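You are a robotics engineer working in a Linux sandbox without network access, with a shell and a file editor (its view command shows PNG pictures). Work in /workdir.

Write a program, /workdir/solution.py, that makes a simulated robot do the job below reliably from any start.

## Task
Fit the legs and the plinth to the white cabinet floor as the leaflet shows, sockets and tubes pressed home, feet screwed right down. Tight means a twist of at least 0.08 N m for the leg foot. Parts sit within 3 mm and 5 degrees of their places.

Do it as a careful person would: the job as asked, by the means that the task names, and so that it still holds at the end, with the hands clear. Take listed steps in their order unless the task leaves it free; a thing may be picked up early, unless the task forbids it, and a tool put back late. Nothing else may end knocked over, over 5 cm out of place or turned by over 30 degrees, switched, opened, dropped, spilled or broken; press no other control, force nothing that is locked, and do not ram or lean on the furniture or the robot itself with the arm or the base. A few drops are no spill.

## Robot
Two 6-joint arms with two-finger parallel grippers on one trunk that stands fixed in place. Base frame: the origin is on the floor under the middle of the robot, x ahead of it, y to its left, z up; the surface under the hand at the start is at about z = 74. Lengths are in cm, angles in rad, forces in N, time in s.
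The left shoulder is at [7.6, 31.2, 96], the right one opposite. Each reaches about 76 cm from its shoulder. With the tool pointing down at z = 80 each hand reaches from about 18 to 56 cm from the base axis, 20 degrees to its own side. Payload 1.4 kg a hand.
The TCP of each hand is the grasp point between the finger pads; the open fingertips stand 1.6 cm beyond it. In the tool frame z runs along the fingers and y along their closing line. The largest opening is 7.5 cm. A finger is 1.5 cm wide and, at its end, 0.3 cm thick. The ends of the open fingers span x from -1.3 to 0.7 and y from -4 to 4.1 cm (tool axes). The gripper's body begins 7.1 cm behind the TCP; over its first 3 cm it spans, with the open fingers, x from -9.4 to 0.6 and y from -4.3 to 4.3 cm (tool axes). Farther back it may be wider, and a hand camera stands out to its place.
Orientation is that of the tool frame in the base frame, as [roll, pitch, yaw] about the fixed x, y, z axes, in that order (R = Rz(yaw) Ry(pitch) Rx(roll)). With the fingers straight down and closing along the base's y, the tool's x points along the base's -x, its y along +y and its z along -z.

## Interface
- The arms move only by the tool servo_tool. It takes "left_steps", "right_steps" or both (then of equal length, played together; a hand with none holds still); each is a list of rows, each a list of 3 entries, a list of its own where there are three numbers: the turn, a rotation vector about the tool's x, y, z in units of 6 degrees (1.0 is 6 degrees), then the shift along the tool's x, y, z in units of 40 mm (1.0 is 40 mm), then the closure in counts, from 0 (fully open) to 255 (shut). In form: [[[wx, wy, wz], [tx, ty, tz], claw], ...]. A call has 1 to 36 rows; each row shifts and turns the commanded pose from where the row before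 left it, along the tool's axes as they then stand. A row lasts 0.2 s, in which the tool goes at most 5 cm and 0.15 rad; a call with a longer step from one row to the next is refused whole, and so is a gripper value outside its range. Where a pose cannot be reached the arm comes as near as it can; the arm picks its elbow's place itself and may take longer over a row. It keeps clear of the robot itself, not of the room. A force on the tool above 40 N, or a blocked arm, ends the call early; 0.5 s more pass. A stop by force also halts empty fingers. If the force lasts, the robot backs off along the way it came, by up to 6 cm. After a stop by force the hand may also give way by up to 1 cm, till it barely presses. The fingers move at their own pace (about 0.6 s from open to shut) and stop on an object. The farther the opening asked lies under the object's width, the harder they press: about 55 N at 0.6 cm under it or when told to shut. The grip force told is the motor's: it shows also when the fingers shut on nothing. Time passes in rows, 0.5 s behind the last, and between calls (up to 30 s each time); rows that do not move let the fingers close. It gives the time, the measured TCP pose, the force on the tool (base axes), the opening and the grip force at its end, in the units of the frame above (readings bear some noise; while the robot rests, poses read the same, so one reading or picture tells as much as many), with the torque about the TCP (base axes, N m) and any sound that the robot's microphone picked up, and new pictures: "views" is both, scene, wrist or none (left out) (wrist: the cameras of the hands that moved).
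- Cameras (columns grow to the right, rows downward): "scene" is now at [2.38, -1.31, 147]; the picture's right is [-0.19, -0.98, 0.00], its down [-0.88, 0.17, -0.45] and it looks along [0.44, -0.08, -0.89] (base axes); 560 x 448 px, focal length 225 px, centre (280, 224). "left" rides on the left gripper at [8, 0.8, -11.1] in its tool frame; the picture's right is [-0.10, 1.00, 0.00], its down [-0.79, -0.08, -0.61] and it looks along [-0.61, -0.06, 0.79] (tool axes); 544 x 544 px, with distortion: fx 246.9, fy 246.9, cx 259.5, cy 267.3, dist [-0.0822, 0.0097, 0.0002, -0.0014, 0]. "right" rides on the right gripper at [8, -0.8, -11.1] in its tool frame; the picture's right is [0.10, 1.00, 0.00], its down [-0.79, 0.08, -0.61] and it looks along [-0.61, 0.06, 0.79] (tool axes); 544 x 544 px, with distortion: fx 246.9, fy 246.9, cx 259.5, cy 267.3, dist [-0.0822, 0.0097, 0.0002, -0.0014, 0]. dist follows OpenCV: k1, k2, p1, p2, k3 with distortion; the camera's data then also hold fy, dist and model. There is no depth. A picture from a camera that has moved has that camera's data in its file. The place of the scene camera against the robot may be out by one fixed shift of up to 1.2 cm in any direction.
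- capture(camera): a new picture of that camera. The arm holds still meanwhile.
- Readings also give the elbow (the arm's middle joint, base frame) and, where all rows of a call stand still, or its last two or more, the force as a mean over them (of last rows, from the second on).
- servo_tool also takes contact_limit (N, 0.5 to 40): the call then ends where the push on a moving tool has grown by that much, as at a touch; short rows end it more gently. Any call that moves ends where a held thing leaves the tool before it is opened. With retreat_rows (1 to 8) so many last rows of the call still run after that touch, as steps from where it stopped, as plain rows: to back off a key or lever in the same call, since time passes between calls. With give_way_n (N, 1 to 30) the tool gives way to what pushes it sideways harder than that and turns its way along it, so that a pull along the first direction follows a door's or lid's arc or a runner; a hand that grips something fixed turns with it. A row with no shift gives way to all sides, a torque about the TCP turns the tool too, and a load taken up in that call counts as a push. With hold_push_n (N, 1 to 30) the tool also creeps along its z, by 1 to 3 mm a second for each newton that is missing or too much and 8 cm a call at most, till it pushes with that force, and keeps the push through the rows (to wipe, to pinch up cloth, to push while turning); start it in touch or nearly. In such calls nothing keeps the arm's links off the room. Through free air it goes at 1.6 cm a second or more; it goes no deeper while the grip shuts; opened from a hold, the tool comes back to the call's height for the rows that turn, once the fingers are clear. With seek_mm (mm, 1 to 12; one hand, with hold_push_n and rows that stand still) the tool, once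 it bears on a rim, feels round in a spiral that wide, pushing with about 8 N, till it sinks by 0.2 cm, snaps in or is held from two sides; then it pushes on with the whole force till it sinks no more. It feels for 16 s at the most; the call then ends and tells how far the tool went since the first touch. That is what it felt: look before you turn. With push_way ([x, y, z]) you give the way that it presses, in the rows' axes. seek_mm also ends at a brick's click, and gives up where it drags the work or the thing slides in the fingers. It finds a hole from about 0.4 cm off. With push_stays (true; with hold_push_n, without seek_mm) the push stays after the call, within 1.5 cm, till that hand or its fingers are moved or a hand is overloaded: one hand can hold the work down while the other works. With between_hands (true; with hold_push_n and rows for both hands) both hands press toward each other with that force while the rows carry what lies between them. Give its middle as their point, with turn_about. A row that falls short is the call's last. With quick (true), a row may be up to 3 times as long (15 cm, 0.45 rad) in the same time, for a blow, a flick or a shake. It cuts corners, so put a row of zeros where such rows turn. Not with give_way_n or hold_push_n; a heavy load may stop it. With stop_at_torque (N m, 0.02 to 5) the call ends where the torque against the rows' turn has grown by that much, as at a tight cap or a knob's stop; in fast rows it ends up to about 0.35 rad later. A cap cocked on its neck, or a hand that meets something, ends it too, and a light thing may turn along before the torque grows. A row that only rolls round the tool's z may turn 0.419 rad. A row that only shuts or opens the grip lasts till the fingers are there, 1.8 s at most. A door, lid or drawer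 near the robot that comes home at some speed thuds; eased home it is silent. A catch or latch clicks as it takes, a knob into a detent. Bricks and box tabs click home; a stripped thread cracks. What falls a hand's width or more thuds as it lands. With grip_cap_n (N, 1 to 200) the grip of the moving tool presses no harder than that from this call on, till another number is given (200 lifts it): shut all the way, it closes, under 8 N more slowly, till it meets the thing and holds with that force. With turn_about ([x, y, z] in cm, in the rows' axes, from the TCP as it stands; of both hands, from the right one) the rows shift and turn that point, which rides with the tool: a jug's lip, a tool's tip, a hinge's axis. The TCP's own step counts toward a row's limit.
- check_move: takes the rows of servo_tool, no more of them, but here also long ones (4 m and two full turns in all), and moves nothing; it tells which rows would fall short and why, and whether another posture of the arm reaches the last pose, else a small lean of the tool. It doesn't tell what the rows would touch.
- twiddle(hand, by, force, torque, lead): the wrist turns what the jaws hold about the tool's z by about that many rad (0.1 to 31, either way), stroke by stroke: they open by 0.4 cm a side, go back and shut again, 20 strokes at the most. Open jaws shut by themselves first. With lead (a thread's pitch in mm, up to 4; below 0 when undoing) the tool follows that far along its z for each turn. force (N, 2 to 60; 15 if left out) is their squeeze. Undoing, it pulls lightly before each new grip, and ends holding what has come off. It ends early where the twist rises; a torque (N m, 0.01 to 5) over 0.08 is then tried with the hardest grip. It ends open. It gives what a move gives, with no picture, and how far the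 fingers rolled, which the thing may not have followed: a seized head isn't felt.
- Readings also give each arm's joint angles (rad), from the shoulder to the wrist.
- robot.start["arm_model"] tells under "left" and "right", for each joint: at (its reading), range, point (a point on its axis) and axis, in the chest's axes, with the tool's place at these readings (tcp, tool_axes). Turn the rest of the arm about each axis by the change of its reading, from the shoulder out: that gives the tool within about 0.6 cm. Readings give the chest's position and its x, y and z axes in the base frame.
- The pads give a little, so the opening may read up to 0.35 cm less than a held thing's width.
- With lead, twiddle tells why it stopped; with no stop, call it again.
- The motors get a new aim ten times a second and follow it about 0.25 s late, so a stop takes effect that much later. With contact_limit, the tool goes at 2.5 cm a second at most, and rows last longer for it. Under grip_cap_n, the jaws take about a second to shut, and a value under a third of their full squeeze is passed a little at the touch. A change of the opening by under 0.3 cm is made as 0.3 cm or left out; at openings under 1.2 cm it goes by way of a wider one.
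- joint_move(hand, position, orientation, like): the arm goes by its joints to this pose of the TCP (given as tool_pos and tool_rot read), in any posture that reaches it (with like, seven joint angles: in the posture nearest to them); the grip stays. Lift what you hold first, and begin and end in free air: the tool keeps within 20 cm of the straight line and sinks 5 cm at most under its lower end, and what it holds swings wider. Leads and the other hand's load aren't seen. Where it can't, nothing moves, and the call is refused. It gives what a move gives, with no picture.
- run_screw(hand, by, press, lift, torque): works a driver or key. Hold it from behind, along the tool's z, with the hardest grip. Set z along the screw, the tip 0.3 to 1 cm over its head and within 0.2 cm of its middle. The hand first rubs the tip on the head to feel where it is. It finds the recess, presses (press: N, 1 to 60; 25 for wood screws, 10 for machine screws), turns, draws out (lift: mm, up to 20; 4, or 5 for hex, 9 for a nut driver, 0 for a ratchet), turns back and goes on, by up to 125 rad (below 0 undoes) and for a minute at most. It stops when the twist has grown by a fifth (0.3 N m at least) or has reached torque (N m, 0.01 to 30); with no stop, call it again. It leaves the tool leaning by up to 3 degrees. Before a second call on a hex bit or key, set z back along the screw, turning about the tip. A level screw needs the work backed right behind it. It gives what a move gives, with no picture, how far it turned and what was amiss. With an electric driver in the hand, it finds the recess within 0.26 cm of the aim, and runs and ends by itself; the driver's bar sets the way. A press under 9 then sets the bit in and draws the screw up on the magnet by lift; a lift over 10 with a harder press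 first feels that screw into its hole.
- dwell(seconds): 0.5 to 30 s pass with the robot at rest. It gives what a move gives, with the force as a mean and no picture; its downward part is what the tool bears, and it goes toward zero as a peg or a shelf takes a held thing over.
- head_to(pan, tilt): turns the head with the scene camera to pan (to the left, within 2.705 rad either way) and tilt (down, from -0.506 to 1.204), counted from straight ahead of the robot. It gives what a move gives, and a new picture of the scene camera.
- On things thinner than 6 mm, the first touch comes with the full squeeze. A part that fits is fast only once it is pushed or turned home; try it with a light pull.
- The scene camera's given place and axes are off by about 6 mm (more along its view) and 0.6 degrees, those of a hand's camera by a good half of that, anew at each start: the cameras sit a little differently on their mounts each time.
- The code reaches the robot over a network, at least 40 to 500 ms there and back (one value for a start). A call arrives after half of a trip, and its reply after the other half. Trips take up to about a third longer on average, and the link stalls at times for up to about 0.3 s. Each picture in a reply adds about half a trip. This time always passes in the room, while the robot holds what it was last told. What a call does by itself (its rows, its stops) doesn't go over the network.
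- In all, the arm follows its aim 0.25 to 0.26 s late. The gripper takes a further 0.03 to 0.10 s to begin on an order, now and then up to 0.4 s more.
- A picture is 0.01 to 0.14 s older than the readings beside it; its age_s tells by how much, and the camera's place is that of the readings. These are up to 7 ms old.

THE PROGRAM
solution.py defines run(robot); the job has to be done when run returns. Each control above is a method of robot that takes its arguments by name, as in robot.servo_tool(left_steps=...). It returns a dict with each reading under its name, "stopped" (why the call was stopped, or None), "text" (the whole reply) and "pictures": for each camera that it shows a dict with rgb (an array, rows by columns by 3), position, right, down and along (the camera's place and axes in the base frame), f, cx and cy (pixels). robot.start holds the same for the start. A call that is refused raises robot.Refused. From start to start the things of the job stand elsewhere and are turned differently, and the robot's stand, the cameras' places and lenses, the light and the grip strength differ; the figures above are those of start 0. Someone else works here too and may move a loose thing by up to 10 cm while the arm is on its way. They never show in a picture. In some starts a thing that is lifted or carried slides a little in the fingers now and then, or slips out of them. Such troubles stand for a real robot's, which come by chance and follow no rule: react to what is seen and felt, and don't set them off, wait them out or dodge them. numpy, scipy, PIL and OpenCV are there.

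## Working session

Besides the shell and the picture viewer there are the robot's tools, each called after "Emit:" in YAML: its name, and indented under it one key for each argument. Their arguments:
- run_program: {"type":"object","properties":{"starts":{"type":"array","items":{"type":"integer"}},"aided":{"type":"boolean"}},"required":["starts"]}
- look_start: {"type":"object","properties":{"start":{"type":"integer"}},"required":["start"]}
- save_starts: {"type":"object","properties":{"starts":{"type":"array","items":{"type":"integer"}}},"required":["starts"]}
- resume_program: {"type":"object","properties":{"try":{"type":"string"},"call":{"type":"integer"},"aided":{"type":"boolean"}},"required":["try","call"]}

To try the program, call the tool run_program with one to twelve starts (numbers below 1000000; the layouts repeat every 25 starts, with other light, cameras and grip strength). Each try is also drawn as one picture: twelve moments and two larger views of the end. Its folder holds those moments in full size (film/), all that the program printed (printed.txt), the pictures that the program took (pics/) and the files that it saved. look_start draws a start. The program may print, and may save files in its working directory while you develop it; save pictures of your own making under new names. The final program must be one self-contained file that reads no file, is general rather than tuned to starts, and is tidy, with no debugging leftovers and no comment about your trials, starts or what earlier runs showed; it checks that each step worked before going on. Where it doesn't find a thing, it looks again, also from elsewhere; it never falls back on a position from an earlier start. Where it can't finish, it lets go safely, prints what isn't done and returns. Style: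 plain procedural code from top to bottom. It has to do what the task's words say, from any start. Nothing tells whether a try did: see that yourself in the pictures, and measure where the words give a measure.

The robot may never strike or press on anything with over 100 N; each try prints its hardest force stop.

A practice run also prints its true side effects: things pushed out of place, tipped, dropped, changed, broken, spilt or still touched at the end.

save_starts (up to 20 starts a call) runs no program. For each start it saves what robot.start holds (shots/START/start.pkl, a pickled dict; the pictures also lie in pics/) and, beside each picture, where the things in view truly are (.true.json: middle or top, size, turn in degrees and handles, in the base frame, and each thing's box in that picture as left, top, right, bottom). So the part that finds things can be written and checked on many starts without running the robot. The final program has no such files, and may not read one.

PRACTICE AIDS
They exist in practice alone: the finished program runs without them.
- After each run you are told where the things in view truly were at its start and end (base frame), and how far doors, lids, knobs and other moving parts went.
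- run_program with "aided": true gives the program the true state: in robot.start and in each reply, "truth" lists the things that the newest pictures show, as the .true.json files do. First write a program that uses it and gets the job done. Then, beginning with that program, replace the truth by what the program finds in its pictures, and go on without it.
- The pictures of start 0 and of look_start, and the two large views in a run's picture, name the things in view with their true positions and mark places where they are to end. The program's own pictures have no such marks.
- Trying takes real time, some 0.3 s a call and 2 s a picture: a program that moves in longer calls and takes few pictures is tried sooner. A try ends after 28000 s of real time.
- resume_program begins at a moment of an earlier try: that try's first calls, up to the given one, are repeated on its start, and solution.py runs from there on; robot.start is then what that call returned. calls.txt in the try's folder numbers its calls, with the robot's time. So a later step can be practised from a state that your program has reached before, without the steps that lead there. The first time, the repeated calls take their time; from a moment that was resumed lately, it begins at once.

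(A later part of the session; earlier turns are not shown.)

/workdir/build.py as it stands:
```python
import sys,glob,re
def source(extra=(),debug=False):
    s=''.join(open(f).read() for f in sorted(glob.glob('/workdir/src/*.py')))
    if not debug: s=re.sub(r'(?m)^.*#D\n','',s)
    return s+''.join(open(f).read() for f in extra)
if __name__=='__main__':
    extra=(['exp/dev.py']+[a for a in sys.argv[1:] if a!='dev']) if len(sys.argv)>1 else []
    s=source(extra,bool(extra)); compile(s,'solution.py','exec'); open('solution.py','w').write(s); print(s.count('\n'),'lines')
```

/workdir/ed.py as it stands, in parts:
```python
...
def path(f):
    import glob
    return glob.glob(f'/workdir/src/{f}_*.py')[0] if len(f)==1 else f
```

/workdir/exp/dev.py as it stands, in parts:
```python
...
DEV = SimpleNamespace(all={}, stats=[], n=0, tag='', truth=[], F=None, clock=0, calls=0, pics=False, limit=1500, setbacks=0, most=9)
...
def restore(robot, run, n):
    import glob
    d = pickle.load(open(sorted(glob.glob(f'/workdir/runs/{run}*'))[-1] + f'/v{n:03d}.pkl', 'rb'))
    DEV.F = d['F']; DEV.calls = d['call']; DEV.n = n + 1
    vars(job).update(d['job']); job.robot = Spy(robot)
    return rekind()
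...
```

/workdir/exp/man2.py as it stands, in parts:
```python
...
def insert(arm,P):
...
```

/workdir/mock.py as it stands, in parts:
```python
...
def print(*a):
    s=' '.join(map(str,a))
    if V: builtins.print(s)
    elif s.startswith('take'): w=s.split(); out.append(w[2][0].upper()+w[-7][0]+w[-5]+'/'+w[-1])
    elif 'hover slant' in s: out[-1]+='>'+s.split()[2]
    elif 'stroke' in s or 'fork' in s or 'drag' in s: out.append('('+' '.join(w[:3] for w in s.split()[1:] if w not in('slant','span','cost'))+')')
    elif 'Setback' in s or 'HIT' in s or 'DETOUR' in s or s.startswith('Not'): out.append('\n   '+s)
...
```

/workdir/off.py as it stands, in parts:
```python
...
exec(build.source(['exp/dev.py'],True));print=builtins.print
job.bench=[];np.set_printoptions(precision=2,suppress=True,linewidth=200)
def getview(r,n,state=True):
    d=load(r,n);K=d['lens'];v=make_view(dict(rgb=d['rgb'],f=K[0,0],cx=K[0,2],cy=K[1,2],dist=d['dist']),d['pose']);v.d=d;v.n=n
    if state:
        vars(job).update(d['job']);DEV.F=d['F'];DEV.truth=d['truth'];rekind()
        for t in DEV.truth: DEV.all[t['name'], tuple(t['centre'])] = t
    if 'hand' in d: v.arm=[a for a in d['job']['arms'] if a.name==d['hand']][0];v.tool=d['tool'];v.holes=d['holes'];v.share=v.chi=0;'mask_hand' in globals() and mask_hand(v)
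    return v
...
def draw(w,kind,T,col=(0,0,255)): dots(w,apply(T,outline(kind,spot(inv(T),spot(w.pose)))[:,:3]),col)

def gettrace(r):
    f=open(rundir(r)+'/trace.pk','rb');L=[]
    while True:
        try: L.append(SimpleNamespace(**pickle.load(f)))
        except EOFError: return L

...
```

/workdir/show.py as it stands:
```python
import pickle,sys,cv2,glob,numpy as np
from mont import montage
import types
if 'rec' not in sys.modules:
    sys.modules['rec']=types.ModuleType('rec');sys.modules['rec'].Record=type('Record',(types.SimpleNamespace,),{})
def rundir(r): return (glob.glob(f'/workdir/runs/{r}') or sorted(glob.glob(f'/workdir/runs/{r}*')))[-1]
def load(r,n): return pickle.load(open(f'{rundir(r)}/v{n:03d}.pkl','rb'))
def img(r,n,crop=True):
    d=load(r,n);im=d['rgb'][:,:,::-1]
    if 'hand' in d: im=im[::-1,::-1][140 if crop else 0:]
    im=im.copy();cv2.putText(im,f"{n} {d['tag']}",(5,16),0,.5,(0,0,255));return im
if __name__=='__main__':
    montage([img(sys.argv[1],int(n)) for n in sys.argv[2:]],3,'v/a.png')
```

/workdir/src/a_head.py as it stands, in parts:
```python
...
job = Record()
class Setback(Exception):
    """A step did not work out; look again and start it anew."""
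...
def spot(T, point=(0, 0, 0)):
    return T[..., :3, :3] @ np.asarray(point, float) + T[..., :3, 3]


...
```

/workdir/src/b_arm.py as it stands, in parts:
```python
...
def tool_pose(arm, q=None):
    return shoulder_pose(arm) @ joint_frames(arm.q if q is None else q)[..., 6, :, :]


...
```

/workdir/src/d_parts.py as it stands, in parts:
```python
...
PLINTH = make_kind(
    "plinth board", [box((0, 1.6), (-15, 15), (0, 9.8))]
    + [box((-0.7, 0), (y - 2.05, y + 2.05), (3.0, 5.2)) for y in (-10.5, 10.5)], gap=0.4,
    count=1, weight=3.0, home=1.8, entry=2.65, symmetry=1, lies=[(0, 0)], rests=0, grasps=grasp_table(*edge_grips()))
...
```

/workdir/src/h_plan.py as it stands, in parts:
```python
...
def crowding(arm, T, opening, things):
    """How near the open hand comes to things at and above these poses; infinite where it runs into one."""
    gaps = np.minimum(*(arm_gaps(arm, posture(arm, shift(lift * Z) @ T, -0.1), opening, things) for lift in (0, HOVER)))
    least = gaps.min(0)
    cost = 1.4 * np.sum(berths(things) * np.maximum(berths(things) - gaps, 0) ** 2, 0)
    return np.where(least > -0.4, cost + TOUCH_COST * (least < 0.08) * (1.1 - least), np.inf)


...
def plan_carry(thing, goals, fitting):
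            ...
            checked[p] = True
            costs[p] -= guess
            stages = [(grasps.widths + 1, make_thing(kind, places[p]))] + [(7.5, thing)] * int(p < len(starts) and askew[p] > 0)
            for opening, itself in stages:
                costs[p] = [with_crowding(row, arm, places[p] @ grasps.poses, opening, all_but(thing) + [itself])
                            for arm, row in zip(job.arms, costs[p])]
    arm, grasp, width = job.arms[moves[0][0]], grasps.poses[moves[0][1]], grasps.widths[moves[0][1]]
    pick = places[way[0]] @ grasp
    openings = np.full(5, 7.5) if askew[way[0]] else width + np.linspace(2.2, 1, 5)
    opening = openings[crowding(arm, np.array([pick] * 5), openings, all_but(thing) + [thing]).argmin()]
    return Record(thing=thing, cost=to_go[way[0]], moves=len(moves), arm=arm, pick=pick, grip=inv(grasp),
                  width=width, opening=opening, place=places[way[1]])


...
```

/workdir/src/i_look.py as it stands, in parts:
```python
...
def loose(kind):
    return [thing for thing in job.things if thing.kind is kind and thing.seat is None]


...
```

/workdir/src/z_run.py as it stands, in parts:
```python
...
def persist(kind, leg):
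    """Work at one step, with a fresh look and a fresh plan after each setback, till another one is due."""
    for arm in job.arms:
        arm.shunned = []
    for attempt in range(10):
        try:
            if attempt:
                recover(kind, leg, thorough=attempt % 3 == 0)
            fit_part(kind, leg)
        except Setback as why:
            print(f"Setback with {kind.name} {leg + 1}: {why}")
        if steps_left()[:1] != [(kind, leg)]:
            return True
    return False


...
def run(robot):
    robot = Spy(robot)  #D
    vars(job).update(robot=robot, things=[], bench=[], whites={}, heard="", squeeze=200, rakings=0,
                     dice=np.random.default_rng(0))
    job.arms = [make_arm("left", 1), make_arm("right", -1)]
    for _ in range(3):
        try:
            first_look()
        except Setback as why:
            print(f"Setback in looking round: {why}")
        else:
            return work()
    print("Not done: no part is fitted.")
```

```bash
cd /workdir && cat src/l_plinth.py
```

```text
# ---------------------------------------------------------------- the plinth
# One hand can't hold the plinth upright as far out as its place. So it is first stood between
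# the legs; there each hand pinches one end, askew.

PLINTH_SEAT = shift([8.55, 0, PLINTH.home])
PLINTH_STANDS = shift([[x, 0, FLOOR_TOP] for x in (-3, -2, -1)])
SLOTS = np.array([[0, 10.5, 4], [0, -10.5, 4]])
ENDS = np.array([[0, 15, 4], [0, -15, 4]])
LEG_HEIGHT = FOOT.home + FOOT.height - FLOOR_TOP


def clip_yaw(clip):
    """Look from both sides how far a clip is turned on its tube."""
    poses, views = seats(CLIP, clip.seat) @ turn(Z, np.arange(0, 360, 3) * DEG), []
    for _ in range(3):
        sides = np.array([-Y, Y]) @ clip.pose[:3, :3].T
        look_at(spot(clip.pose, [3.2, 0, 2.5]) + 1.6 * sides, unit(sides + 1.3 * Z), 14, views, 2)
        signs = [np.maximum(sign, 0.3 * sign) for sign in (part_signs(view, [clip]) for view in views)]
        edges = [(edge_maps(view, *cells(view, middle(clip))[::-1].astype(int)), view.unexplained) for view in views]
        best = best_match(views, signs, CLIP, poses, CELL, edges)
        print(f'  clip {clip.seat} v{DEV.n - 1} {len(views)} yaw {np.arctan2(best.pose[1, 0], best.pose[0, 0]) / DEG:.0f} merit {best.merit:.1f}', versus(CLIP, best.pose))  #D
        if best.merit > 10:
            break
    pose = max(poses, key=lambda pose: pose[:3, 0] @ best.pose[:3, 0])
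    fits = [fit(view, CLIP, pose, spread([0.05] * 3, [0, 0, 6]), [clip]) for view in views] + [(pose, 0.1)]
    tab = sum(share ** 4 * pose[:3, 0] for pose, share in fits)
    yaw = np.arctan2(tab[1], tab[0])
    clip.pose = seats(CLIP, clip.seat)[0] @ turn(Z, yaw)
    print(f'  fine yaw {yaw / DEG:.0f}')  #D
    return yaw


def plan_nudge(clip, yaw):
    """The arm, and the poses of its shut fingers, that push a clip's tab round toward the plinth's side."""
    side, tube = np.sign(yaw), shift(LEGS[clip.seat])
    goal = make_thing(CLIP, clip.pose @ turn(Z, -side * min(abs(yaw), 50 * DEG)))
    tips = spot(tube @ turn(Z, yaw + side * np.linspace(55 * DEG, 15 * DEG - min(abs(yaw), 50 * DEG), 40)), [3.2, 0, 6.4])
    heading, slant, roll = (a.ravel() * DEG for a in np.meshgrid(range(-120, 121, 10), range(0, 76, 5), range(0, 360, 15)))
    hands = turn(Z, heading) @ turn(Y, -slant) @ turn(Z, roll) @ DOWN @ shift([0.1, 0, -1.45])
    best = Record(cost=np.inf)
    for arm in job.arms:
        costs = sum(joint_strain(arm, shift(tip) @ hands) for tip in (tips[0] + HOVER * Z, tips[0], tips[-1]))
        costs = with_crowding(costs + slant ** 2 + parked(arm), arm, shift(tips[0]) @ hands, 0, job.things + job.bench)
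        for tip in tips[[15, 30]]:
            costs = with_crowding(costs, arm, shift(tip) @ hands, 0, all_but(clip))
        if costs.min() < best.cost:
            best = Record(cost=costs.min(), arm=arm, poses=shift(tips) @ hands[costs.argmin()])
    if np.isinf(best.cost):
        raise Setback("the fingertips don't reach the clip's tab")
    gaps = arm_gaps(best.arm, posture(best.arm, best.poses, -0.1), 0, [goal])[0]
    print(f'  nudge {best.arm.name} cost {best.cost:.1f} z', best.poses[0][:3, 2], 'y', best.poses[0][:3, 1], np.argmax(gaps <= max(gaps.min(), 0)))  #D
    return best.arm, best.poses[:1 + np.argmax(gaps <= max(gaps.min(), 0))]


def square_clip(clip):
    """A clip is free to turn on its tube; see that its tab faces the plinth's place."""
    for _ in range(8):
        yaw = clip_yaw(clip)
        if abs(yaw) < 10 * DEG:
            return
        arm, poses = plan_nudge(clip, yaw)
        ready_fingers(arm, 0)
        travel(arm, shift(HOVER * Z) @ poses[0], rest=0)
        land(arm, poses[0], height=HOVER)
        follow(arm, posture(arm, poses[::-2][::-1], -0.1))
        follow(arm, posture(arm, poses[:-13:-4], -0.1), rest=0)
        follow(arm, upward_path(arm, HOVER), rest=0)
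    raise Setback("a plinth clip does not face the plinth's side")


def plan_pinch(arm, plinth):
    """Choose how a hand takes its end of the plinth: as squarely and as deep as its reach allows."""
    heading, slant, bite = (a.ravel() for a in np.meshgrid(np.arange(0, 46, 2.5) * DEG, np.arange(40, 76, 5) * DEG, [1.1, 1.5, 1.9]))
    depth = (PLINTH.high[0] * np.sin(heading) + bite) / np.cos(heading)
    widths = PLINTH.high[0] * np.cos(heading) + depth * np.sin(heading)
    grasps = (shift(np.outer(arm.side * (15 - depth), Y) + 6.5 * Z) @ turn(Z, arm.side * (heading - 90 * DEG))
              @ shift(np.outer(arm.side * widths / 2, Y)) @ turn(Y, -slant) @ DOWN @ shift([0.85, 0, -1.6]))
    places = np.array([plinth.pose, PLINTH_SEAT, shift(X) @ PLINTH_SEAT, PLINTH_STANDS[-1]])
    costs = strain(arm, places[:, None] @ grasps, LEG_HEIGHT + 1.5).mean(0) + (heading / (20 * DEG)) ** 2 + 3 / bite ** 2
    for place in places[:2]:
        costs = with_crowding(costs, arm, place @ grasps, widths + 0.8, all_but(plinth))
    if np.isinf(costs.min()):
        raise Setback(f"the {arm.name} hand can't reach the end of the plinth")
    print(f'  fork {arm.name} {heading[costs.argmin()] / DEG:.0f} {slant[costs.argmin()] / DEG:.0f} {bite[costs.argmin()]} cost {costs.min():.1f}')  #D
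    arm.grip, arm.width = inv(grasps[costs.argmin()]), widths[costs.argmin()]


def joined(poses):
    """The plinth's pose from two, each of which is right at one end."""
    left, right = map(spot, poses, ENDS)
    along = unit(left - right)
    front = unit(np.cross(along, sum(poses)[:3, 2]))
    return frame(front, along, np.cross(front, along), (left + right) / 2) @ shift(-ENDS.mean(0))


def end_signs(view, pose, shifts):
    """How well the plinth's near end fits the picture and the cabinet floor, for each of these shifts.

    Its lower and upper edge are the first that are met from its middle outward, but the lower
    one does not show against the side of the cabinet floor, which is of the same board.
    """
    end, eye, signs = 15 * view.arm.side, spot(inv(pose), spot(view.pose)), []
    for height, outward in [(0, -1), (PLINTH.height, 1)]:
        ladder = np.arange(-2.6, 3, 0.04)
        rungs = plane_grid(height + outward * ladder, np.linspace(0.4, 1.2, 9), end)[..., [1, 2, 0]]
        colours = np.log(colours_at(view, project(view, apply(pose, rungs))).mean(1) + 15)
        colours += colours - colours.mean(1, keepdims=True)
        steps = norm(colours[4:] - colours[:-4], axis=1)
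        first = steps / (steps + 0.05 + np.maximum.accumulate(np.r_[np.full(7, 0.1), steps[:-7]]))
        corners = shifts @ pose[:3, :3] + [0.8, end, height]
        seen_at = eye[2] + (corners[..., 2] - eye[2]) * (end - eye[1]) / (corners[..., 1] - eye[1])
        signs.append(np.interp(outward * (seen_at - height), ladder[2:-2], first))
    lower = spot(pose, [0.8, end, 0]) + shifts
    gap = lower[..., 2] - FLOOR_TOP
    merged = (abs(MAP[0, 0, 1] + CELL * cells(view, lower)[..., 0]) > FLOOR_HALF[1] - 0.15) & (gap < 0.15)
    return np.maximum(signs[0], 0.45 * merged) + signs[1] + np.interp(gap, [-0.4, -0.05, 0.05, 0.2], [-1, 0.15, 0.15, 0])


def place_plinth(plinth, views):
    """The plinth's pose by a view of each end, and the least share of its edges that were found."""
    shifts = plane_grid(np.arange(-1.5, 1.51, 0.05), np.arange(-2, 2.01, 0.04), 0)[..., [2, 0, 1]]
    poses = [fit(view, PLINTH, plinth.pose, spread([0.3, 0.3, 0.3], [0, 2, 0]), [plinth])[0] for view in views]
    for _ in range(2):
        poses = [shift((spot(plinth.pose, end) - spot(pose, end)) * [0, 1, 1]) @ pose for pose, end in zip(poses, ENDS)]
        signs = [end_signs(view, pose, shifts) - abs(shifts) @ [0, 0.15, 0.15] for view, pose in zip(views, poses)]
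        along = sum(sign.max(1) for sign in signs).argmax()
        pose = joined([shift(shifts[along, sign[along].argmax()]) @ pose for pose, sign in zip(poses, signs)])
        poses, shares = zip(*(fit(view, PLINTH, pose, spread([0.25, 0.1, 0.05], [0, 2, 0.5]), [plinth]) for view in views))
    return joined(poses), min(shares)


def see_plinth(plinth):
    """Set the plinth's pose by what each hand's camera shows of its own end."""
    pose, share = place_plinth(plinth, [hand_view(arm) for arm in job.arms])
    print(f'    see v{DEV.n - 1} {share:.2f}', mmdeg(step_to(plinth.pose, pose)), 'seat', mmdeg(step_to(PLINTH_SEAT, pose)), versus(PLINTH, pose))  #D
    if share < 0.35:
        job.things.remove(plinth)
        raise Setback("the plinth is not where it should be")
    plinth.pose = pose


def regrip(plinth):
    """See how the plinth sits in both hands."""
    see_plinth(plinth)
    for arm in job.arms:
        arm.grip = inv(tool_pose(arm)) @ plinth.pose


def both_hold():
    return min(arm.opening for arm in job.arms) > 1


def bear(plinth, pose, rows, **options):
    """Carry the plinth in both hands straight to a pose."""
    poses = nudged(plinth.pose, np.outer(eased(rows), step_to(plinth.pose, pose)))
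    paths = {arm: posture(arm, poses @ inv(arm.grip), -0.1) for arm in job.arms}
    if any(np.isnan(path).any() for path in paths.values()):
        raise Setback("a pose is out of reach")
    follow_together(paths, **options)
    if not both_hold():
        job.things.remove(plinth)
        raise Setback("the plinth slipped from the hands")
    plinth.pose = joined([load_pose(arm) for arm in job.arms])
    plinth_note(plinth, pose)  #D
    if options.get("picture"):
        regrip(plinth)


def off_seat(plinth):
    return apply(plinth.pose, SLOTS) - apply(PLINTH_SEAT, SLOTS)


def hooked(plinth):
    return np.all((off_seat(plinth) > -1.2) & (off_seat(plinth) < [0.4, 1.2, PLINTH.entry - 0.5]))


def lift_over(plinth, goal, **options):
    """Carry the plinth up and over the legs, till it is above a goal."""
    for pose in (plinth.pose, goal):
        bear(plinth, shift((FLOOR_TOP + LEG_HEIGHT + 1.5 - pose[2, 3]) * Z) @ pose, 16, **options)


def hook_on(plinth):
    """Draw the plinth's back against the tabs and let its slots down on them."""
    lift_over(plinth, shift(1.2 * X) @ PLINTH_SEAT, picture=True)
    for aside, pull in [(0, 0.4), (0, 0.7), (0.25, 0.55), (-0.25, 0.55), (0, 1.0)]:
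        entry = shift([0, aside, PLINTH.entry]) @ PLINTH_SEAT @ turn(Y, -2 * DEG)
        bear(plinth, shift([1.2, 0, 2.4]) @ entry, 12, picture=True)
        bear(plinth, shift([0.7, 0, 1.2]) @ entry, 4)
        bear(plinth, shift([-pull, 0, 1.0]) @ entry, 5, rest=1)
        bear(plinth, shift([-pull, 0, -1.3]) @ entry, 8, rest=1, picture=True)
        if hooked(plinth):
            return
        bear(plinth, shift(1.2 * Z) @ entry, 6, rest=1)
    raise Setback("the plinth's slots do not go onto the tabs")


def let_down(plinth):
    """Lower the hooked plinth onto the cabinet floor, midway in the play of its slots."""
    aside = -plinth.stray
    for _ in range(4):
        bear(plinth, shift([0, aside, 0.8]) @ PLINTH_SEAT, 4, rest=1)
        bear(plinth, shift([0, aside, -0.6]) @ PLINTH_SEAT, 6, rest=1, picture=True)
        miss = plinth.pose[1, 3] + plinth.stray
        if abs(miss) < 0.12 and off_seat(plinth)[:, 2].max() < 0.2:
            break
        aside -= 0.8 * miss


def pinch(plinth):
    """Take the plinth by both ends."""
    for arm in sorted(job.arms, key=parked):
        plan_pinch(arm, plinth)
        ready_fingers(arm, arm.width + 1.5)
        take_up_command(arm)
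        follow(arm, route(arm, posture(arm, shift(1.3 * HOVER * Z) @ plinth.pose @ inv(arm.grip), 0)))
    see_plinth(plinth)
    for arm in job.arms:
        land(arm, plinth.pose @ inv(arm.grip), height=HOVER)
    job.squeeze = 20
    for arm in job.arms:
        arm.claw = closure(0)
    play({arm: [arm.command] * 5 for arm in job.arms}, picture=True)
    regrip(plinth)
    for arm in job.arms:
        arm.thrust = PLINTH.weight / 2 * Z - 4 * arm.side * Y


def release_both():
    for arm in job.arms:
        arm.thrust = 0
    play({arm: [arm.motor] * 2 for arm in job.arms})
    for arm in job.arms:
        arm.claw = closure(arm.opening + 0.8)
    play({arm: [arm.command] * 3 for arm in job.arms})
    job.squeeze = 200
    follow_together({arm: upward_path(arm, 1.3 * HOVER) for arm in job.arms}, picture=True)


def see_hanging(plinth):
    """See where the plinth has come to rest, and how far along that is from where the hands took it to be.

    The views of its ends show little of that, so its back is looked at, too.
    """
    reckoned, views = plinth.pose[1, 3], []
    see_plinth(plinth)
    look_at(apply(plinth.pose, ENDS + 4 * Z), unit(Z - X), 28, views, 2)
    for view in views:
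        pose, share = fit(view, PLINTH, plinth.pose, spread([0.05, 0.15, 0.05], [0, 0.5, 0]), [plinth])
        print(f'    back v{view.n} {share:.2f} cal {view.share:.2f}', spot(view.pose).round(), mmdeg(step_to(PLINTH_SEAT, pose)), versus(PLINTH, pose))  #D
        plinth.pose = shift((share > 0.35) * 0.7 * (pose[1, 3] - plinth.pose[1, 3]) * Y) @ plinth.pose
    plinth.stray = np.clip(plinth.pose[1, 3] - reckoned, -0.2, 0.2)


def hang_plinth(plinth):
    """Hang the plinth on the clips; if that fails, stand it between the legs again."""
    pinch(plinth)
    try:
        if not hooked(plinth):
            hook_on(plinth)
        let_down(plinth)
    except Setback:
        if both_hold():
            lift_over(plinth, PLINTH_STANDS[-1])
            bear(plinth, shift(-0.3 * Z) @ PLINTH_STANDS[-1], 16)
        raise
    finally:
        release_both()
    see_hanging(plinth)
    if np.any(abs(off_seat(plinth)) > [0.3, 0.2, 0.3]):
        raise Setback("the plinth does not hang in its place")
    plinth.seat, plinth.fast = 0, True


def fit_plinth():
    if not any(abs(middle(plinth)[:2]).max() < 12 for plinth in loose(PLINTH)):
        put_down(*bring(PLINTH, PLINTH_STANDS))
    plinth = loose(PLINTH)[0]
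    if middle(plinth)[0] < LEGS[0, 0]:
        for leg in range(CLIP.count):
            square_clip(seated(CLIP, leg))
    hang_plinth(plinth)
```

```bash
cd /workdir && grep -h " short \[" runs/03[2-9]_*/log.txt runs/04*/log.txt | sed 's/.*short \[//; s/|.*//' | awk '{d=sqrt($1*$1+$2*$2+$3*$3); if (d>7) print d, $0}' | sort -n | tail -22; grep -n -B4 -A8 "STOP" runs/042_start108/log.txt | cut -c1-190 | head -40; cat src/i_look.py | sed -n 120,219p
```

```text
7.38173 -6.5 1.8 -3.0 
7.61446 -3.3 2.2 -6.5 
7.75693 -6.2 -3.8 -2.7 
8.05357 3.1 -0.7 7.4 
8.30301 -4.7 1.4 -6.7 
9.11866 -1.5 4.3 -7.9 
9.53415 4.8 1.5 8.1 
12.1384 5.7 0.6 10.7 
26.847 10.2 -12.6 21.4 
28.2726 2.1 4.7 27.8 
28.813 9.5 -13.7 23.5 
33.1462 2.7 4.7 32.7 
217- 644 1832 take plinth board [ -1. -42.   5.] right slant 0 moves 1 cost 6
218- 646 1839   close v128 0.65 cover 0.82 cal 0 0.83 1 [1.0 -0.9 -0.0 | 0.0 0.0 0.8] <-6.8 0.1 -0.0 y180 t0/0>
219- 648 1843     short [2.7 4.7 32.7 | -0.7 -1.3 0.0]
220- 649 1844     short [2.1 4.7 27.8 | -0.6 -1.0 0.1]
221: 650 1846     STOP 2 stopped in row 2 (right hand): the force on the tool passed its limit at 42 N (the readings are from after the stop)
222- 651 1846 Setback with plinth board 1: a move was stopped in row 2 (right hand): the force on the tool passed its limit at 42 N (the readings are from after the stop); the commanded pose
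223- 653 1850 take plinth board [ -0. -42.   5.] right slant 20 moves 1 cost 7
224- 655 1853   close v129 0.68 cover 0.81 cal 0 0.79 2 [6.5 -0.4 -0.0 | 0.0 0.0 0.4] <-0.2 -0.4 -0.1 y-180 t0/0>
225- 658 1859   shut 1.46 [0.6 -0.7 0.9 | -0.1 0.1 0.1]
226- 661 1868   in hand v130 cal 0 0.84 2 0.80 0.79 0.79 ('[-0.3 0.0 -3.6 | 0.2 -0.2 -0.3]', '<0.7 -1.1 -4.0 y-90 t0/0>')
227- 661 1868   hover slant 20 v130 q [ 0.62  0.59 -0.14  0.87  0.28 -0.84]
228- 665 1877     clear by 1 [0.67 1.52]
229- 670 1894   clip 0 v132 2 yaw 6 merit 19.5 <-0.5 2.7 -0.0 y-80 t0/0>
def survey(views, centre=(0, 0, 0), radius=np.inf):
    """Find the loose parts round a place anew, with a closer look at what is in doubt."""
    def within(points):
        return norm((points - centre)[..., :2], axis=-1) < radius

    grid = table_in_reach()
    look_at(grid[within(grid)], Z, min(2 * radius, 32), views, 9)
    stale = [thing for kind in SMALL_PARTS for thing in loose(kind) if within(middle(thing))]
    job.things = [thing for thing in job.things if thing not in stale]
    kept = loose(TUBE)
    faces = [(place, Z) for place in find_parts(views, job.table_top & widened(within(MAP), 2), strict=True)]
    region = np.any([norm(MAP - place, axis=2) < 5 for place, _ in faces], 0)
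    for tube in (tube for tube in loose(TUBE) if tube not in kept):
        judge_mouth(tube, views)
        if tube.mouth < 1:
            ends = [(spot(tube.pose), -tube.pose[:3, 2]), (spot(tube.pose, TUBE.height * Z), tube.pose[:3, 2])]
            faces.append(max(ends, key=lambda end: end[1] @ (Z - X)))
    if faces:
        print('  closer', np.array(faces)[:, 0].round().astype(int).tolist())  #D
        known, count = loose(TUBE), len(views)
        look_at(*np.swapaxes(faces, 0, 1), 18, views, 7)
        find_parts(views, region)
        for tube in loose(TUBE):
            judge_mouth(tube, views[count:] if tube in known else views)
    survey_note()  #D


def missing(kind):
    return sum(thing.kind is kind for thing in job.things) < kind.count


def loose(kind):
    return [thing for thing in job.things if thing.kind is kind and thing.seat is None]


def note_plinth(views):
    """Note anew where the plinth stands, if these views show it."""
    known, job.things = job.things, []
    pose = find_plinth(views)
    job.things = known if pose is None else [make_thing(PLINTH, pose)]


def first_look():
    job.things, job.bench = [], []
    find_work_frame()
    views = [scene_view()]
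    dump(views[0])  #D
    for arm in job.arms:
        views += calibrate_arm(arm)
        arm.sample_view = Record(**{key: vars(views[-1])[key] for key in ("free", "lens", "dist")})
    find_bench(views)
    note_plinth(views)
    look_at(table_in_reach(), Z, 32, views, 9)
    note_plinth(views)
    job.bench += [make_thing(RACK, plinth.pose) for plinth in job.things]
    survey(views)


def cover(view, thing):
    """How well a thing's silhouette is filled with a part's colours, from -1 to 1."""
    signs = part_signs(view, [thing])[silhouette(view, thing.kind.shape, thing.pose) > 0]
    return signs.sum() / (abs(signs).sum() + 10)


def close_look(arm, thing):
    """Set a loose part's pose right from above, unless it is hidden. Tells whether all is about as it was planned."""
    view = chart(hand_view(arm))
    if thing.kind is not PLINTH and in_sight(view, apply(thing.pose, thing.kind.edges[:, :3]), [thing]).mean() < 0.25:
        print('  hidden')  #D
        return True
    tilts = 4 * (thing.kind is FOOT)
    pose, share = fit(view, thing.kind, thing.pose, spread([0.35, 0.35, 0.01], [tilts, tilts, 6]), [thing])
    change, thing.pose = step_to(thing.pose, pose), pose
    print(f'  close v{DEV.n - 1} {share:.2f} cover {cover(view, thing):.2f} cal {view.holes} {view.share:.2f} {view.chi:.0f}', mmdeg(change), versus(thing.kind, pose))  #D
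    if share < (0.35 if thing.kind is PLINTH else np.interp(cover(view, thing), [-1, 0.3, 0.7, 0.9], [0.75, 0.35, 0.35, 0.25])):
        job.things.remove(thing)
        raise Setback(f"the {thing.kind.name} is not where it was")
    known = len(job.things)
    find_parts([view], norm(MAP - middle(thing), axis=2) < 9, strict=True)
    turned = thing.kind is TUBE and judge_mouth(thing, [view])
    return len(job.things) == known and not turned and norm(change[:3]) < 0.8 and norm(change[3:]) < 7 * DEG


def look_in_hand(arm):
    """See how the load sits in the fingers: about as it was taken, slid down a little, or otherwise."""
    view, kind = hand_view(arm), arm.load.kind
    pose = view.tool @ arm.grip
    tool_axes, own_axes = (np.kron(np.eye(2), T[:3, :3].T) for T in (view.tool, pose))
    snug, slack = (np.r_[spread(shifts, turns) @ tool_axes, spread([0, 0, 0.02 * kind.height], [0, 0, spin]) @ own_axes]
                   for shifts, turns, spin in [([0.09, 0.06, 0.09], [0.7, 0.5, 0.7], 3), ([0.35, 0.06, 0.35], [2, 6, 2], 6)])
    fits = [fit(view, kind, shift(-sunk * Z) @ pose, steps, [arm.load]) for sunk, steps in [(0, snug), (0.5, 1.3 * snug), (0, slack)]]
    print(f'  in hand v{DEV.n - 1} cal {view.holes} {view.share:.2f} {view.chi:.0f}', *('%.2f' % f[1] for f in fits), *((mmdeg(step_to(pose, f[0])), versus(kind, f[0])) for f in [fits[np.argmax(np.array([f[1] for f in fits]) - [0, 0.06, 0.18])]]))  #D
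    pose, share = fits[np.argmax(np.array([share for _, share in fits]) - [0, 0.06, 0.18])]
    if share > 0.3:
        arm.grip, arm.load.pose = inv(view.tool) @ pose, pose
        if pose[2, 2] > 0.9 and upside_down(arm.load, [view]):
            arm.grip = arm.grip @ END_FOR_END
            raise Setback("the leg tube is upside down")
```

```bash
cd /workdir && cat > /tmp/a.py <<'E'
exec(open('/workdir/off.py').read())
v=getview('042_start108',128)
T=gettrace('042_start108')
for t in T:
    if 644<=t.call<=651: print(t.call,t.hand,t.by[-3:],len(t.commands),'open',t.opening,spot(t.tool),t.tool[:3,1],t.tool[:3,2],t.force,t.motor, [ (np.array(x['centre'])-DEV.F,x['yaw'],x['tilt']) for x in (t.truth or []) if 'plinth b' in x['name']])
p=loose(PLINTH)[0]
im=np.ascontiguousarray(v.rgb.astype(np.uint8)[:,:,::-1]); v.im=im; draw(v,PLINTH,p.pose)
cv2.imwrite('/workdir/v/a.png',cv2.resize(v.im,None,fx=1.5,fy=1.5))
E
python3 /tmp/a.py; grep -n -B3 -A3 "short \[\(10.2\|9.5 -13\)" runs/*/log.txt | cut -c1-200
```

```text
644 right ['screw_down', 'follow', 'follow_together'] 6 open 6.46 [-8.92 10.32 16.13] [-0.45  0.89  0.  ] [ 0.16  0.08 -0.98] [0.4, 1.5, -3.2] [ 0.89  0.78 -0.57  1.14 -0.07  0.5 ] [(array([  0.2, -41.6,   4.9]), 180.0, 0)]
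646 right ['travel', 'follow', 'follow_together'] 27 open 3.77 [ -0.59 -42.09  11.32] [ 0.02  1.   -0.  ] [-0. -0. -1.] [1.3, 0.5, 2.9] [-0.38  0.75 -0.28  1.06 -0.03 -0.26] [(array([  0.2, -41.6,   4.9]), 180.0, 0)]
647 right ['land', 'follow', 'follow_together'] 10 open 3.74 [ -0.02 -41.46  11.14] [ 0.01  1.   -0.01] [ 0.01 -0.01 -1.  ] [8.5, -0.1, 14.3] [-0.36  0.75 -0.27  1.04 -0.03 -0.26] [(array([  0.2, -41.9,   5. ]), 180.0, 4)]
648 right ['take', 'land', 'send'] 5 open 3.71 [ -0.21 -41.47  10.77] [ 0.    1.   -0.01] [ 0.02 -0.01 -1.  ] [6.0, 3.5, 25.8] [-0.36  0.73 -0.23  1.   -0.03 -0.27] [(array([  0.2, -41.9,   5. ]), 180.0, 4)]
649 right ['take', 'close_in', 'send'] 2 open 3.71 [ -0.28 -41.47  10.27] [ 0.    1.   -0.01] [ 0.02 -0.01 -1.  ] [5.3, 5.7, 34.0] [-0.36  0.74 -0.23  0.99 -0.03 -0.27] [(array([  0.2, -41.9,   5. ]), -180.0, 4)]
650 right ['take', 'close_in', 'send'] 2 open 3.74 [ -0.08 -41.38  11.22] [ 0.    1.   -0.01] [ 0.03 -0.01 -1.  ] [-1.3, 0.8, 6.0] [-0.36  0.72 -0.23  1.01 -0.02 -0.27] [(array([  0.2, -41.9,   5. ]), 180.0, 4)]
runs/034_start50/log.txt-115- 279  820 take plinth clip [-15. -48.   2.] right slant 15 moves 1 cost 9
runs/034_start50/log.txt-116- 279  820     clear by 1 [0.65 1.24]
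runs/034_start50/log.txt-117- 282  831   close v59 0.70 cover 0.84 cal 0 0.00 0 [0.9 1.9 -0.0 | 0.0 0.0 1.5] <1.0 0.1 -0.0 y-113 t0/0>
runs/034_start50/log.txt:118: 285  840     short [9.5 -13.7 23.5 | -2.3 -2.7 -0.7]
runs/034_start50/log.txt:119: 286  841     short [10.2 -12.6 21.4 | -1.6 -3.3 -0.7]
runs/034_start50/log.txt-120- 288  844   shut 3.98 [2.9 -2.2 -5.7 | -0.2 -0.7 0.5]
runs/034_start50/log.txt-121- 291  854   in hand v60 cal 0 0.84 5 0.72 0.71 0.73 ('[-2.1 0.3 -2.8 | 0.2 -0.2 0.8]', '<1.5 0.3 -0.9 y-89 t2/1>')
runs/034_start50/log.txt-122- 291  854   hover slant 14 v60 q [ 0.11  0.84 -0.53  1.02 -0.01  0.09]
```

View /workdir/v/a.png

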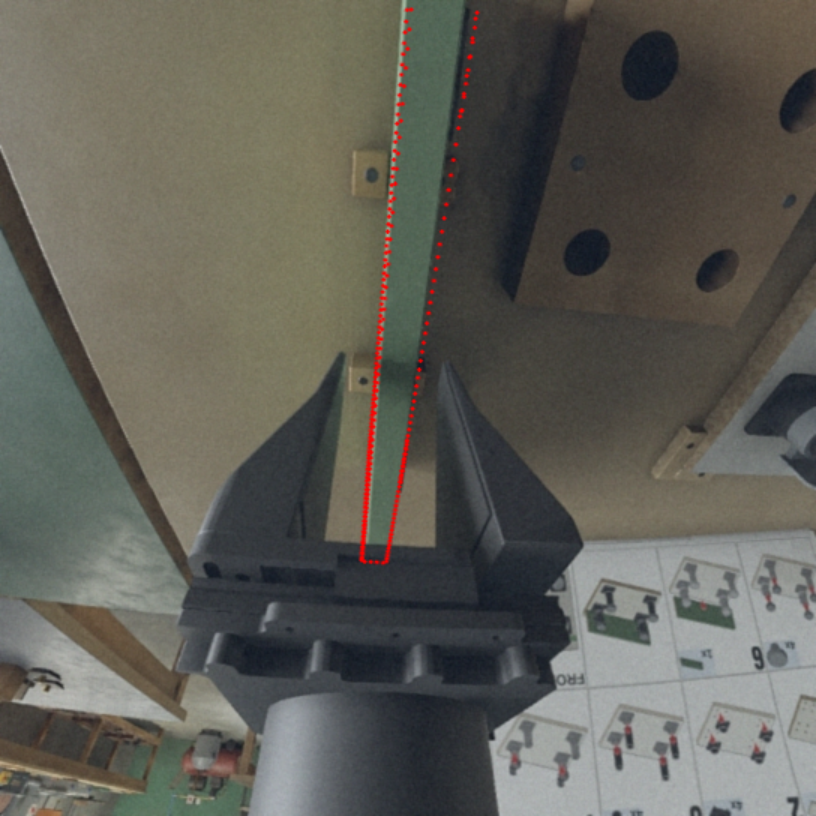

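```bash
cd /workdir && grep -n "RUN_UP =" src/*.py; cat > /tmp/p.py <<'E'
import sys; sys.path.insert(0,'/workdir'); from ed import *
sub('c','''    for _ in range(2):
        if norm(spot(goal) - spot(tool_pose(arm))) > 0.3:
''','''    for _ in range(2):
        short = norm(spot(goal) - spot(tool_pose(arm)))
        if short > 1.6:
            raise Setback("something is in the way of the fingers")
        if short > 0.3:
''')
sub('h','width + np.linspace(2.2, 1, 5)','width + np.linspace(3.6 if kind is PLINTH else 2.2, 1, 5)')
sub('h','np.where(least > -0.4, cost','np.where(least > -job.leeway, cost')
sub('z','''    for attempt in range(10):
        try:
''','''    for attempt in range(10):
        job.leeway = min(0.4 + 0.1 * attempt, 0.8)
        try:
''')
sub('z','squeeze=200, rakings=0,\n                     dice','squeeze=200, rakings=0, leeway=0.4,\n                     dice')
sub('z','''    """Work at one step, with a fresh look and a fresh plan after each setback, till another one is due."""''','''    """Work at one step till another one is due. Each setback brings a fresh look and a plan that may be tighter."""''')
E
python3 /tmp/p.py; sed -i 's/^job.bench=\[\];/job.bench=[];job.leeway=0.4;/' off.py; sed -i "s/    vars(job).update(d\['job'\]); job.robot = Spy(robot)/    job.leeway = 0.4; vars(job).update(d['job']); job.robot = Spy(robot)/" exp/dev.py; grep -n "leeway" exp/dev.py off.py mock.py; for s in 100 103 271 275; do echo == $s; grep -n -B7 -A3 "Setback" runs/042_start$s/log.txt | cut -c1-210 | tail -42; done
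```

```text
src/b_arm.py:13:RUN_UP = np.array([15, 12, 12, 25, 25, 25]) * 1e-3             # travel that takes up a joint's play, rad
exp/dev.py:59:    job.leeway = 0.4; vars(job).update(d['job']); job.robot = Spy(robot)
off.py:5:job.bench=[];job.leeway=0.4;np.set_printoptions(precision=2,suppress=True,linewidth=200)
== 100
241- 694 1837     bear [8.55 0.   2.6 ] [0.1 0.8 -1.0 | -0.3 -0.1 0.1] [1.68, 2.14] [7.7, -1.0]
242- 695 1839     bear [8.55 0.   1.2 ] [1.4 -1.4 6.0 | 0.0 -1.3 -0.0] [1.66, 2.14] [10.3, -0.5]
243- 695 1839     see v137 0.56 [-1.5 0.4 0.1 | -0.2 1.2 0.0] seat [-0.1 -1.0 0.1 | -0.2 -0.0 0.0] <0.8 2.2 0.1 y-90 t1/0>
244- 698 1845     see v139 0.57 [0.7 -0.9 -0.2 | 0.1 -0.1 0.3] seat [0.6 -1.9 -0.1 | -0.1 -0.1 0.3] <0.5 1.2 -0.1 y-90 t0/0>
245- 698 1845     clear by 1 [0.28 1.28]
246- 704 1862     back v140 0.71 cal 0.83 [-8. -8. 29.] [1.6 -2.6 -1.4 | -0.1 -0.6 0.3] <1.1 0.5 -1.3 y-90 t0/1>
247- 704 1862     back v141 0.76 cal 0.78 [-12.   1.  29.] [1.6 -2.9 -1.1 | -0.1 -0.6 0.3] <1.1 0.3 -1.0 y-90 t0/1>
248: 704 1862 Setback with plinth board 1: the plinth does not hang in its place
249- 706 1865   fork right 20 60 1.5 cost 4.4
250- 708 1871   fork left 7 65 1.9 cost 3.3
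251- 712 1880     see v143 0.51 [-0.1 0.2 -0.4 | 0.1 -0.1 -0.0] seat [0.5 -2.5 -0.5 | -0.0 -0.2 0.3] <0.4 0.5 -0.4 y-90 t0/0>
== 103
48- 144  392     land [-1.2  1.1] [-0.2  0.2] [-0.9 -0.1 -13.4 | -0.0 -0.1 -0.1]  
49- 145  394     10N [-1.6 -0.3 -0.2 | 0.0 0.1 -0.2]  11.9 3.1
50- 146  395     16N [-3.8 -0.6 -2.2 | 0.2 0.3 -0.5]  15.2 3.1
51- 147  396     20N [-4.8 -0.9 -2.6 | -0.0 0.0 -0.4]  13.5 3.1
52- 148  398     24N [-5.1 -0.9 -2.9 | 0.0 0.1 -0.5]  12.9 3.1
53- 151  403   SET leg tube 0 fast False v35 0.83 [-0.2 0.2 0.0 | -0.1 -0.3 -0.0] <-0.0 -1.0 -0.0 y137 t180/0>
54- 156  421   SET leg tube 0 fast False v36 0.75 [-0.4 1.3 -2.5 | 0.2 -0.2 0.0] <-0.0 -1.0 -0.0 y137 t180/0>
55: 156  421 Setback with leg tube 1: the leg tube does not sit right
56- 162  434   SET leg tube 0 fast False v38 0.79 [-0.1 0.3 -3.0 | -0.0 -0.1 0.0] <-0.0 -1.0 -0.0 y137 t180/0>
57- 162  434 take leg tube [  5. -10.   6.] right slant 60 moves 2 cost 21
58- 164  440   close v39 0.62 cover 0.35 cal 0 0.78 3 [0.1 0.0 -0.0 | -0.0 -0.0 0.0] <-0.0 -0.6 -3.0 y137 t180/180>
--
98- 246  642   hover slant 40 v52 q [-0.31  0.26  0.69  0.66  0.68  1.53]
99- 249  648     land [0. 0.] [-2.7  1.8] [-1.8 3.2 -0.6 | 0.9 0.2 -0.2]  
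100- 253  655     land [0. 0.] [ 1.3 -0.5] [0.5 -0.1 -9.8 | -0.0 0.3 0.1]  
101- 254  656     10N [1.6 0.1 1.5 | -0.0 0.3 0.0]  11.8 3.01
102- 255  658     16N [1.8 0.3 1.7 | 0.1 0.2 0.0]  17.0 3.01
103- 256  659     20N [1.5 -0.2 0.9 | 0.1 0.1 0.1] snap 21.0 3.01
104- 259  664   SET leg tube 2 fast True v53 0.38 [0.0 0.0 3.2 | -0.0 0.1 0.0] <0.0 -1.0 -0.0 y-120 t0/0>
105: 259  664 Setback with leg tube 3: the leg tube does not sit on its seat
106- 265  680   SET leg tube 2 fast True v55 0.86 [0.1 -0.2 0.3 | -1.0 1.1 0.1] <-1.0 -1.0 -1.0 y-120 t2/0>
107- 265  680 take leg tube [ 9. 24.  2.] left slant 15 moves 2 cost 22
108- 268  693   close v56 0.65 cover 0.93 cal 0 0.85 2 [0.5 -1.2 -0.1 | 0.0 0.0 -0.5] <-0.8 0.6 -0.1 y-73 t90/90>
--
118- 296  764     land [-0.3 -0.5] [-2.8 -1.8] [-3.2 -0.4 -2.7 | 0.5 0.4 0.1]  
119- 300  771     land [-0.3 -0.5] [ 0.4 -0.8] [0.6 -0.5 -10.7 | 0.1 -0.1 0.1]  
120- 301  772     10N [0.2 -1.0 -2.5 | -0.5 -0.3 0.2]  12.9 3.08
121- 302  773     16N [0.4 -0.6 -1.4 | -0.4 -0.3 0.1]  10.8 3.08
122- 303  774     20N [0.4 -0.5 -1.4 | -0.3 -0.2 0.1]  17.0 3.08
123- 304  776     24N [0.3 -0.4 -1.4 | -0.3 -0.2 0.1]  16.7 3.08
124- 307  781   SET leg tube 3 fast False v60 0.62 [-0.2 0.3 -4.6 | 0.5 -0.2 0.1] <1.0 0.0 -0.0 y-83 t180/0>
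125: 307  781 Setback with leg tube 4: the leg tube does not sit on its seat
126- 314  801   SET leg tube 3 fast False v62 0.69 [0.0 -0.2 -1.7 | -0.1 -1.0 -0.5] <1.0 0.0 -0.0 y-83 t180/0>
127- 314  801 take leg tube [-9. 10.  6.] right slant 49 moves 2 cost 22
128- 317  815   close v63 0.52 cover 0.86 cal 0 0.88 1 [0.7 0.1 -0.0 | -0.0 -0.0 0.4] <1.0 -0.1 -1.7 y-83 t180/179>
== 271
40- 119  317 take leg socket [ 2. 33.  2.] left slant 0 moves 1 cost 8
41- 122  328   close v29 0.18 cover -0.88 cal 0 0.92 1 [-1.5 -3.7 0.0 | 0.0 0.0 -2.4] <25.5 64.3 -0.7 y104 t0/0>
42: 122  328 Setback with leg socket 4: the leg socket is not where it was
43- 130  346   closer [[7, 39, 2]]
44- 132  354 SURVEY v33 [1, 4, 2, 4, 1] mouth [-0.07 -0.88  0.91  3.49] [('blo', -8.0, -29.0), ('lea', 24.0, -1.0), ('rac', -0.0, -41.0)] [-21.06 -64.52]
45- 132  354 take leg socket [-1. 26.  2.] left slant 0 moves 1 cost 8
--
107- 307  726     land [1.9 2. ] [2.  3.8] [1.2 2.1 -3.4 | -0.3 0.5 -0.1]  
108- 309  728   in hand v51 cal 0 0.86 15 0.56 0.54 0.59 ('[0.3 1.0 1.3 | 0.2 -0.6 -0.0]', '<-1.0 2.0 -2.1 y74 t179/0>')
109- 312  734     land [-0.  -3.3] [-2.1 -1.5] [-1.8 -3.7 -1.0 | -0.8 0.3 -0.1]  
110- 316  741     land [ 0.3 -3.2] [ 2.4 -4.8] [3.3 -5.6 -1.7 | -0.3 -0.4 -0.0]  
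111- 321  751     land [ 0.3 -3.2] [-0.8 -5.5] [0.6 -6.7 -1.4 | -0.5 0.2 0.0]  
112- 325  757     land [ 0.3 -3.2] [-1.2 -2.4] [-0.6 -2.6 -1.5 | -0.1 0.0 -0.0]  
113- 327  760   in hand v52 cal 0 0.87 1 0.71 0.69 0.73 ('[-0.2 0.3 -1.2 | 0.4 -0.5 0.1]', '<-0.4 0.6 -3.2 y75 t179/0>')
114: 327  760 Setback with leg tube 2: the leg tube does not go onto its seat
115- 330  769   in hand v53 cal 0 0.63 3 0.76 0.65 0.76 ('[-1.0 1.0 0.3 | -0.2 -0.2 -0.1]', '<0.2 0.2 -0.1 y165 t89/90>')
116- 338  792   SET leg tube 1 fast False v55 0.36 [-0.4 -1.0 10.0 | 0.5 0.4 -0.2] <-0.0 210.0 -0.0 y-171 t0/0>
117- 338  792 take leg tube [-4. 42.  2.] left slant 35 moves 1 cost 11
--
127- 368  856     land [-0.5  1.2] [-1.1  0. ] [-0.5 0.3 -11.7 | 0.0 -0.1 -0.0]  
128- 369  857     10N [-0.4 0.0 -0.6 | -0.0 -0.1 -0.1]  11.0 3.07
129- 370  858     16N [-1.5 -0.6 0.0 | -0.1 0.0 -0.3]  13.9 3.07
130- 371  860     20N [-4.2 -2.0 -1.4 | -0.0 0.2 -0.5]  16.8 3.07
131- 372  861     24N [-4.4 -2.1 -1.2 | -0.2 -0.2 -0.5]  18.4 3.07
132- 375  866   SET leg tube 1 fast False v59 0.83 [0.2 -0.4 0.0 | -0.6 -0.5 0.0] <-0.0 0.0 -0.0 y114 t180/0>
133- 378  873   SET leg tube 1 fast False v60 0.70 [0.1 0.1 -2.8 | 0.3 0.0 0.0] <-0.0 0.0 -0.0 y114 t180/0>
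134: 378  873 Setback with leg tube 2: the leg tube does not sit right
135- 384  884   SET leg tube 1 fast False v62 0.70 [0.2 0.1 -3.0 | 0.2 0.3 -0.0] <-0.0 0.0 -0.0 y114 t180/0>
136- 384  884 take leg tube [ 5. 10.  6.] left slant 55 moves 2 cost 21
137- 386  890   close v63 0.68 cover 0.82 cal 0 0.79 2 [-0.1 -0.2 0.0 | -0.0 -0.0 -0.4] <0.3 -0.2 -3.0 y114 t180/180>
--
209- 575 1273     land [ 0.5 -1.5] [-1. -1.] [-0.9 -2.2 -0.5 | 0.3 -0.3 -0.2]  
210- 577 1276   in hand v84 cal 0 0.85 1 0.66 0.70 0.71 ('[0.8 0.1 -0.1 | 0.6 -0.9 0.5]', '<0.1 -0.2 0.4 y-91 t1/1>')
211- 580 1282     land [ 0.5 -1.2] [ 1.6 -1.5] [2.1 -2.0 0.3 | 0.2 -0.5 0.0]  
212- 584 1288     land [ 0.5 -1.2] [ 1.1 -1.8] [1.7 -2.9 -0.3 | 0.2 0.0 -0.0]  
213- 588 1295     land [ 0.5 -1.2] [ 1.2 -1.6] [1.2 -2.3 -0.3 | 0.1 0.0 -0.2]  
214- 592 1301     land [ 0.5 -1.2] [-0.7 -1.2] [-0.4 -1.9 -0.1 | 0.2 -0.2 -0.2]  
215- 594 1304   in hand v85 cal 0 0.85 1 0.62 0.65 0.67 ('[0.8 0.0 -0.3 | 0.4 -0.9 0.6]', '<0.9 -0.8 -0.2 y-91 t1/1>')
216: 594 1304 Setback with plinth clip 1: the plinth clip does not go onto its seat
217- 597 1312   in hand v86 cal 0 0.82 7 0.68 0.70 0.70 ('[-0.2 0.0 -0.1 | 0.6 0.2 -0.6]', '<0.1 -0.8 0.4 y29 t0/0>')
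218- 604 1330   SET plinth clip 0 fast False v87 0.30 [0.1 0.0 30.3 | -0.3 -0.7 2.4] <76.5 -102.0 22.0 y30 t0/0>
219- 604 1330 take plinth clip [-2.  0.  4.] right slant 30 moves 1 cost 10
== 275
26-  91  309   in hand v28 cal 3 0.87 1 0.73 0.74 0.74 ('[0.6 0.3 0.5 | -0.5 0.3 0.2]', '<0.6 0.6 0.2 y0 t1/0>')
27-  91  309   hover slant 41 v28 q [-0.01  0.28  0.8  -0.05  0.5  -0.67]
28-  94  316     land [0. 0.] [1.1 0. ] [1.7 0.3 -3.2 | -0.1 -0.3 0.1]  
29-  95  317     21N [-0.2 -0.3 -0.7 | -0.1 0.1 0.0] snap 21.6 3.88
30-  98  323   SET leg socket 2 fast True v29 0.82 [0.6 0.6 -0.6 | -0.3 0.4 -0.3] <0.0 0.0 -0.3 y0 t0/0>
31-  98  323 take leg socket [-5. 38.  2.] left slant 0 moves 1 cost 8
32- 101  334   close v30 0.06 cover -0.98 cal 0 0.00 0 [-5.2 6.5 0.0 | 0.0 0.0 -6.2] <39.8 64.5 -0.7 y8 t0/0>
33: 101  334 Setback with leg socket 4: the leg socket is not where it was
34- 103  339 take leg socket [-9. 32.  2.] left slant 0 moves 1 cost 8
35- 105  345   close v31 0.78 cover 0.88 cal 0 0.82 1 [-3.3 0.7 -0.0 | 0.0 0.0 3.6] <-0.3 -1.3 -0.8 y8 t0/0>
36- 108  352   shut 3.88 [0.9 1.0 1.2 | 0.3 -0.0 0.2]
--
76- 229  615     land [0.9 2.4] [1.  2.5] [2.0 2.0 0.4 | 0.3 -0.7 -0.0]  
77- 231  619   in hand v42 cal 0 0.87 1 0.79 0.79 0.84 ('[0.0 -0.1 -1.4 | 0.3 -0.1 -0.0]', '<-1.5 -4.1 0.1 y-91 t6/1>')
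78- 235  628     land [-2.7  0.1] [-3.5  0.4] [-2.0 0.5 0.2 | 0.4 -0.4 -0.1]  
79- 239  636     land [ 1.2 -0.9] [ 2.  -0.4] [2.6 -0.6 0.2 | 0.2 -0.4 0.0]  
80- 243  643     land [0.8 4.5] [0.5 5.2] [0.7 4.6 0.0 | 0.3 -0.1 -0.1]  
81- 247  651     land [-2.9 -2.2] [-2.8 -3.2] [-2.5 -3.2 -0.2 | 0.6 -0.3 -0.4]  
82- 249  654   in hand v43 cal 0 0.87 0 0.70 0.72 0.72 ('[0.3 -0.4 -1.2 | 0.1 -0.4 -0.3]', '<-1.0 -4.1 0.7 y-91 t6/1>')
83: 249  654 Setback with leg tube 1: the leg tube does not go onto its seat
84- 252  665   in hand v44 cal 0 0.81 1 0.66 0.28 0.70 ('[1.0 0.8 -0.4 | -0.1 0.3 0.1]', '<-0.7 0.1 5.4 y94 t83/90>')
85- 260  689   SET leg tube 0 fast False v46 0.28 [-0.9 -0.1 9.4 | 0.3 0.0 0.1] <123.0 -104.0 30.0 y119 t90/0>
86- 260  689 take leg tube [-8.  0.  3.] right slant 50 moves 1 cost 11
```

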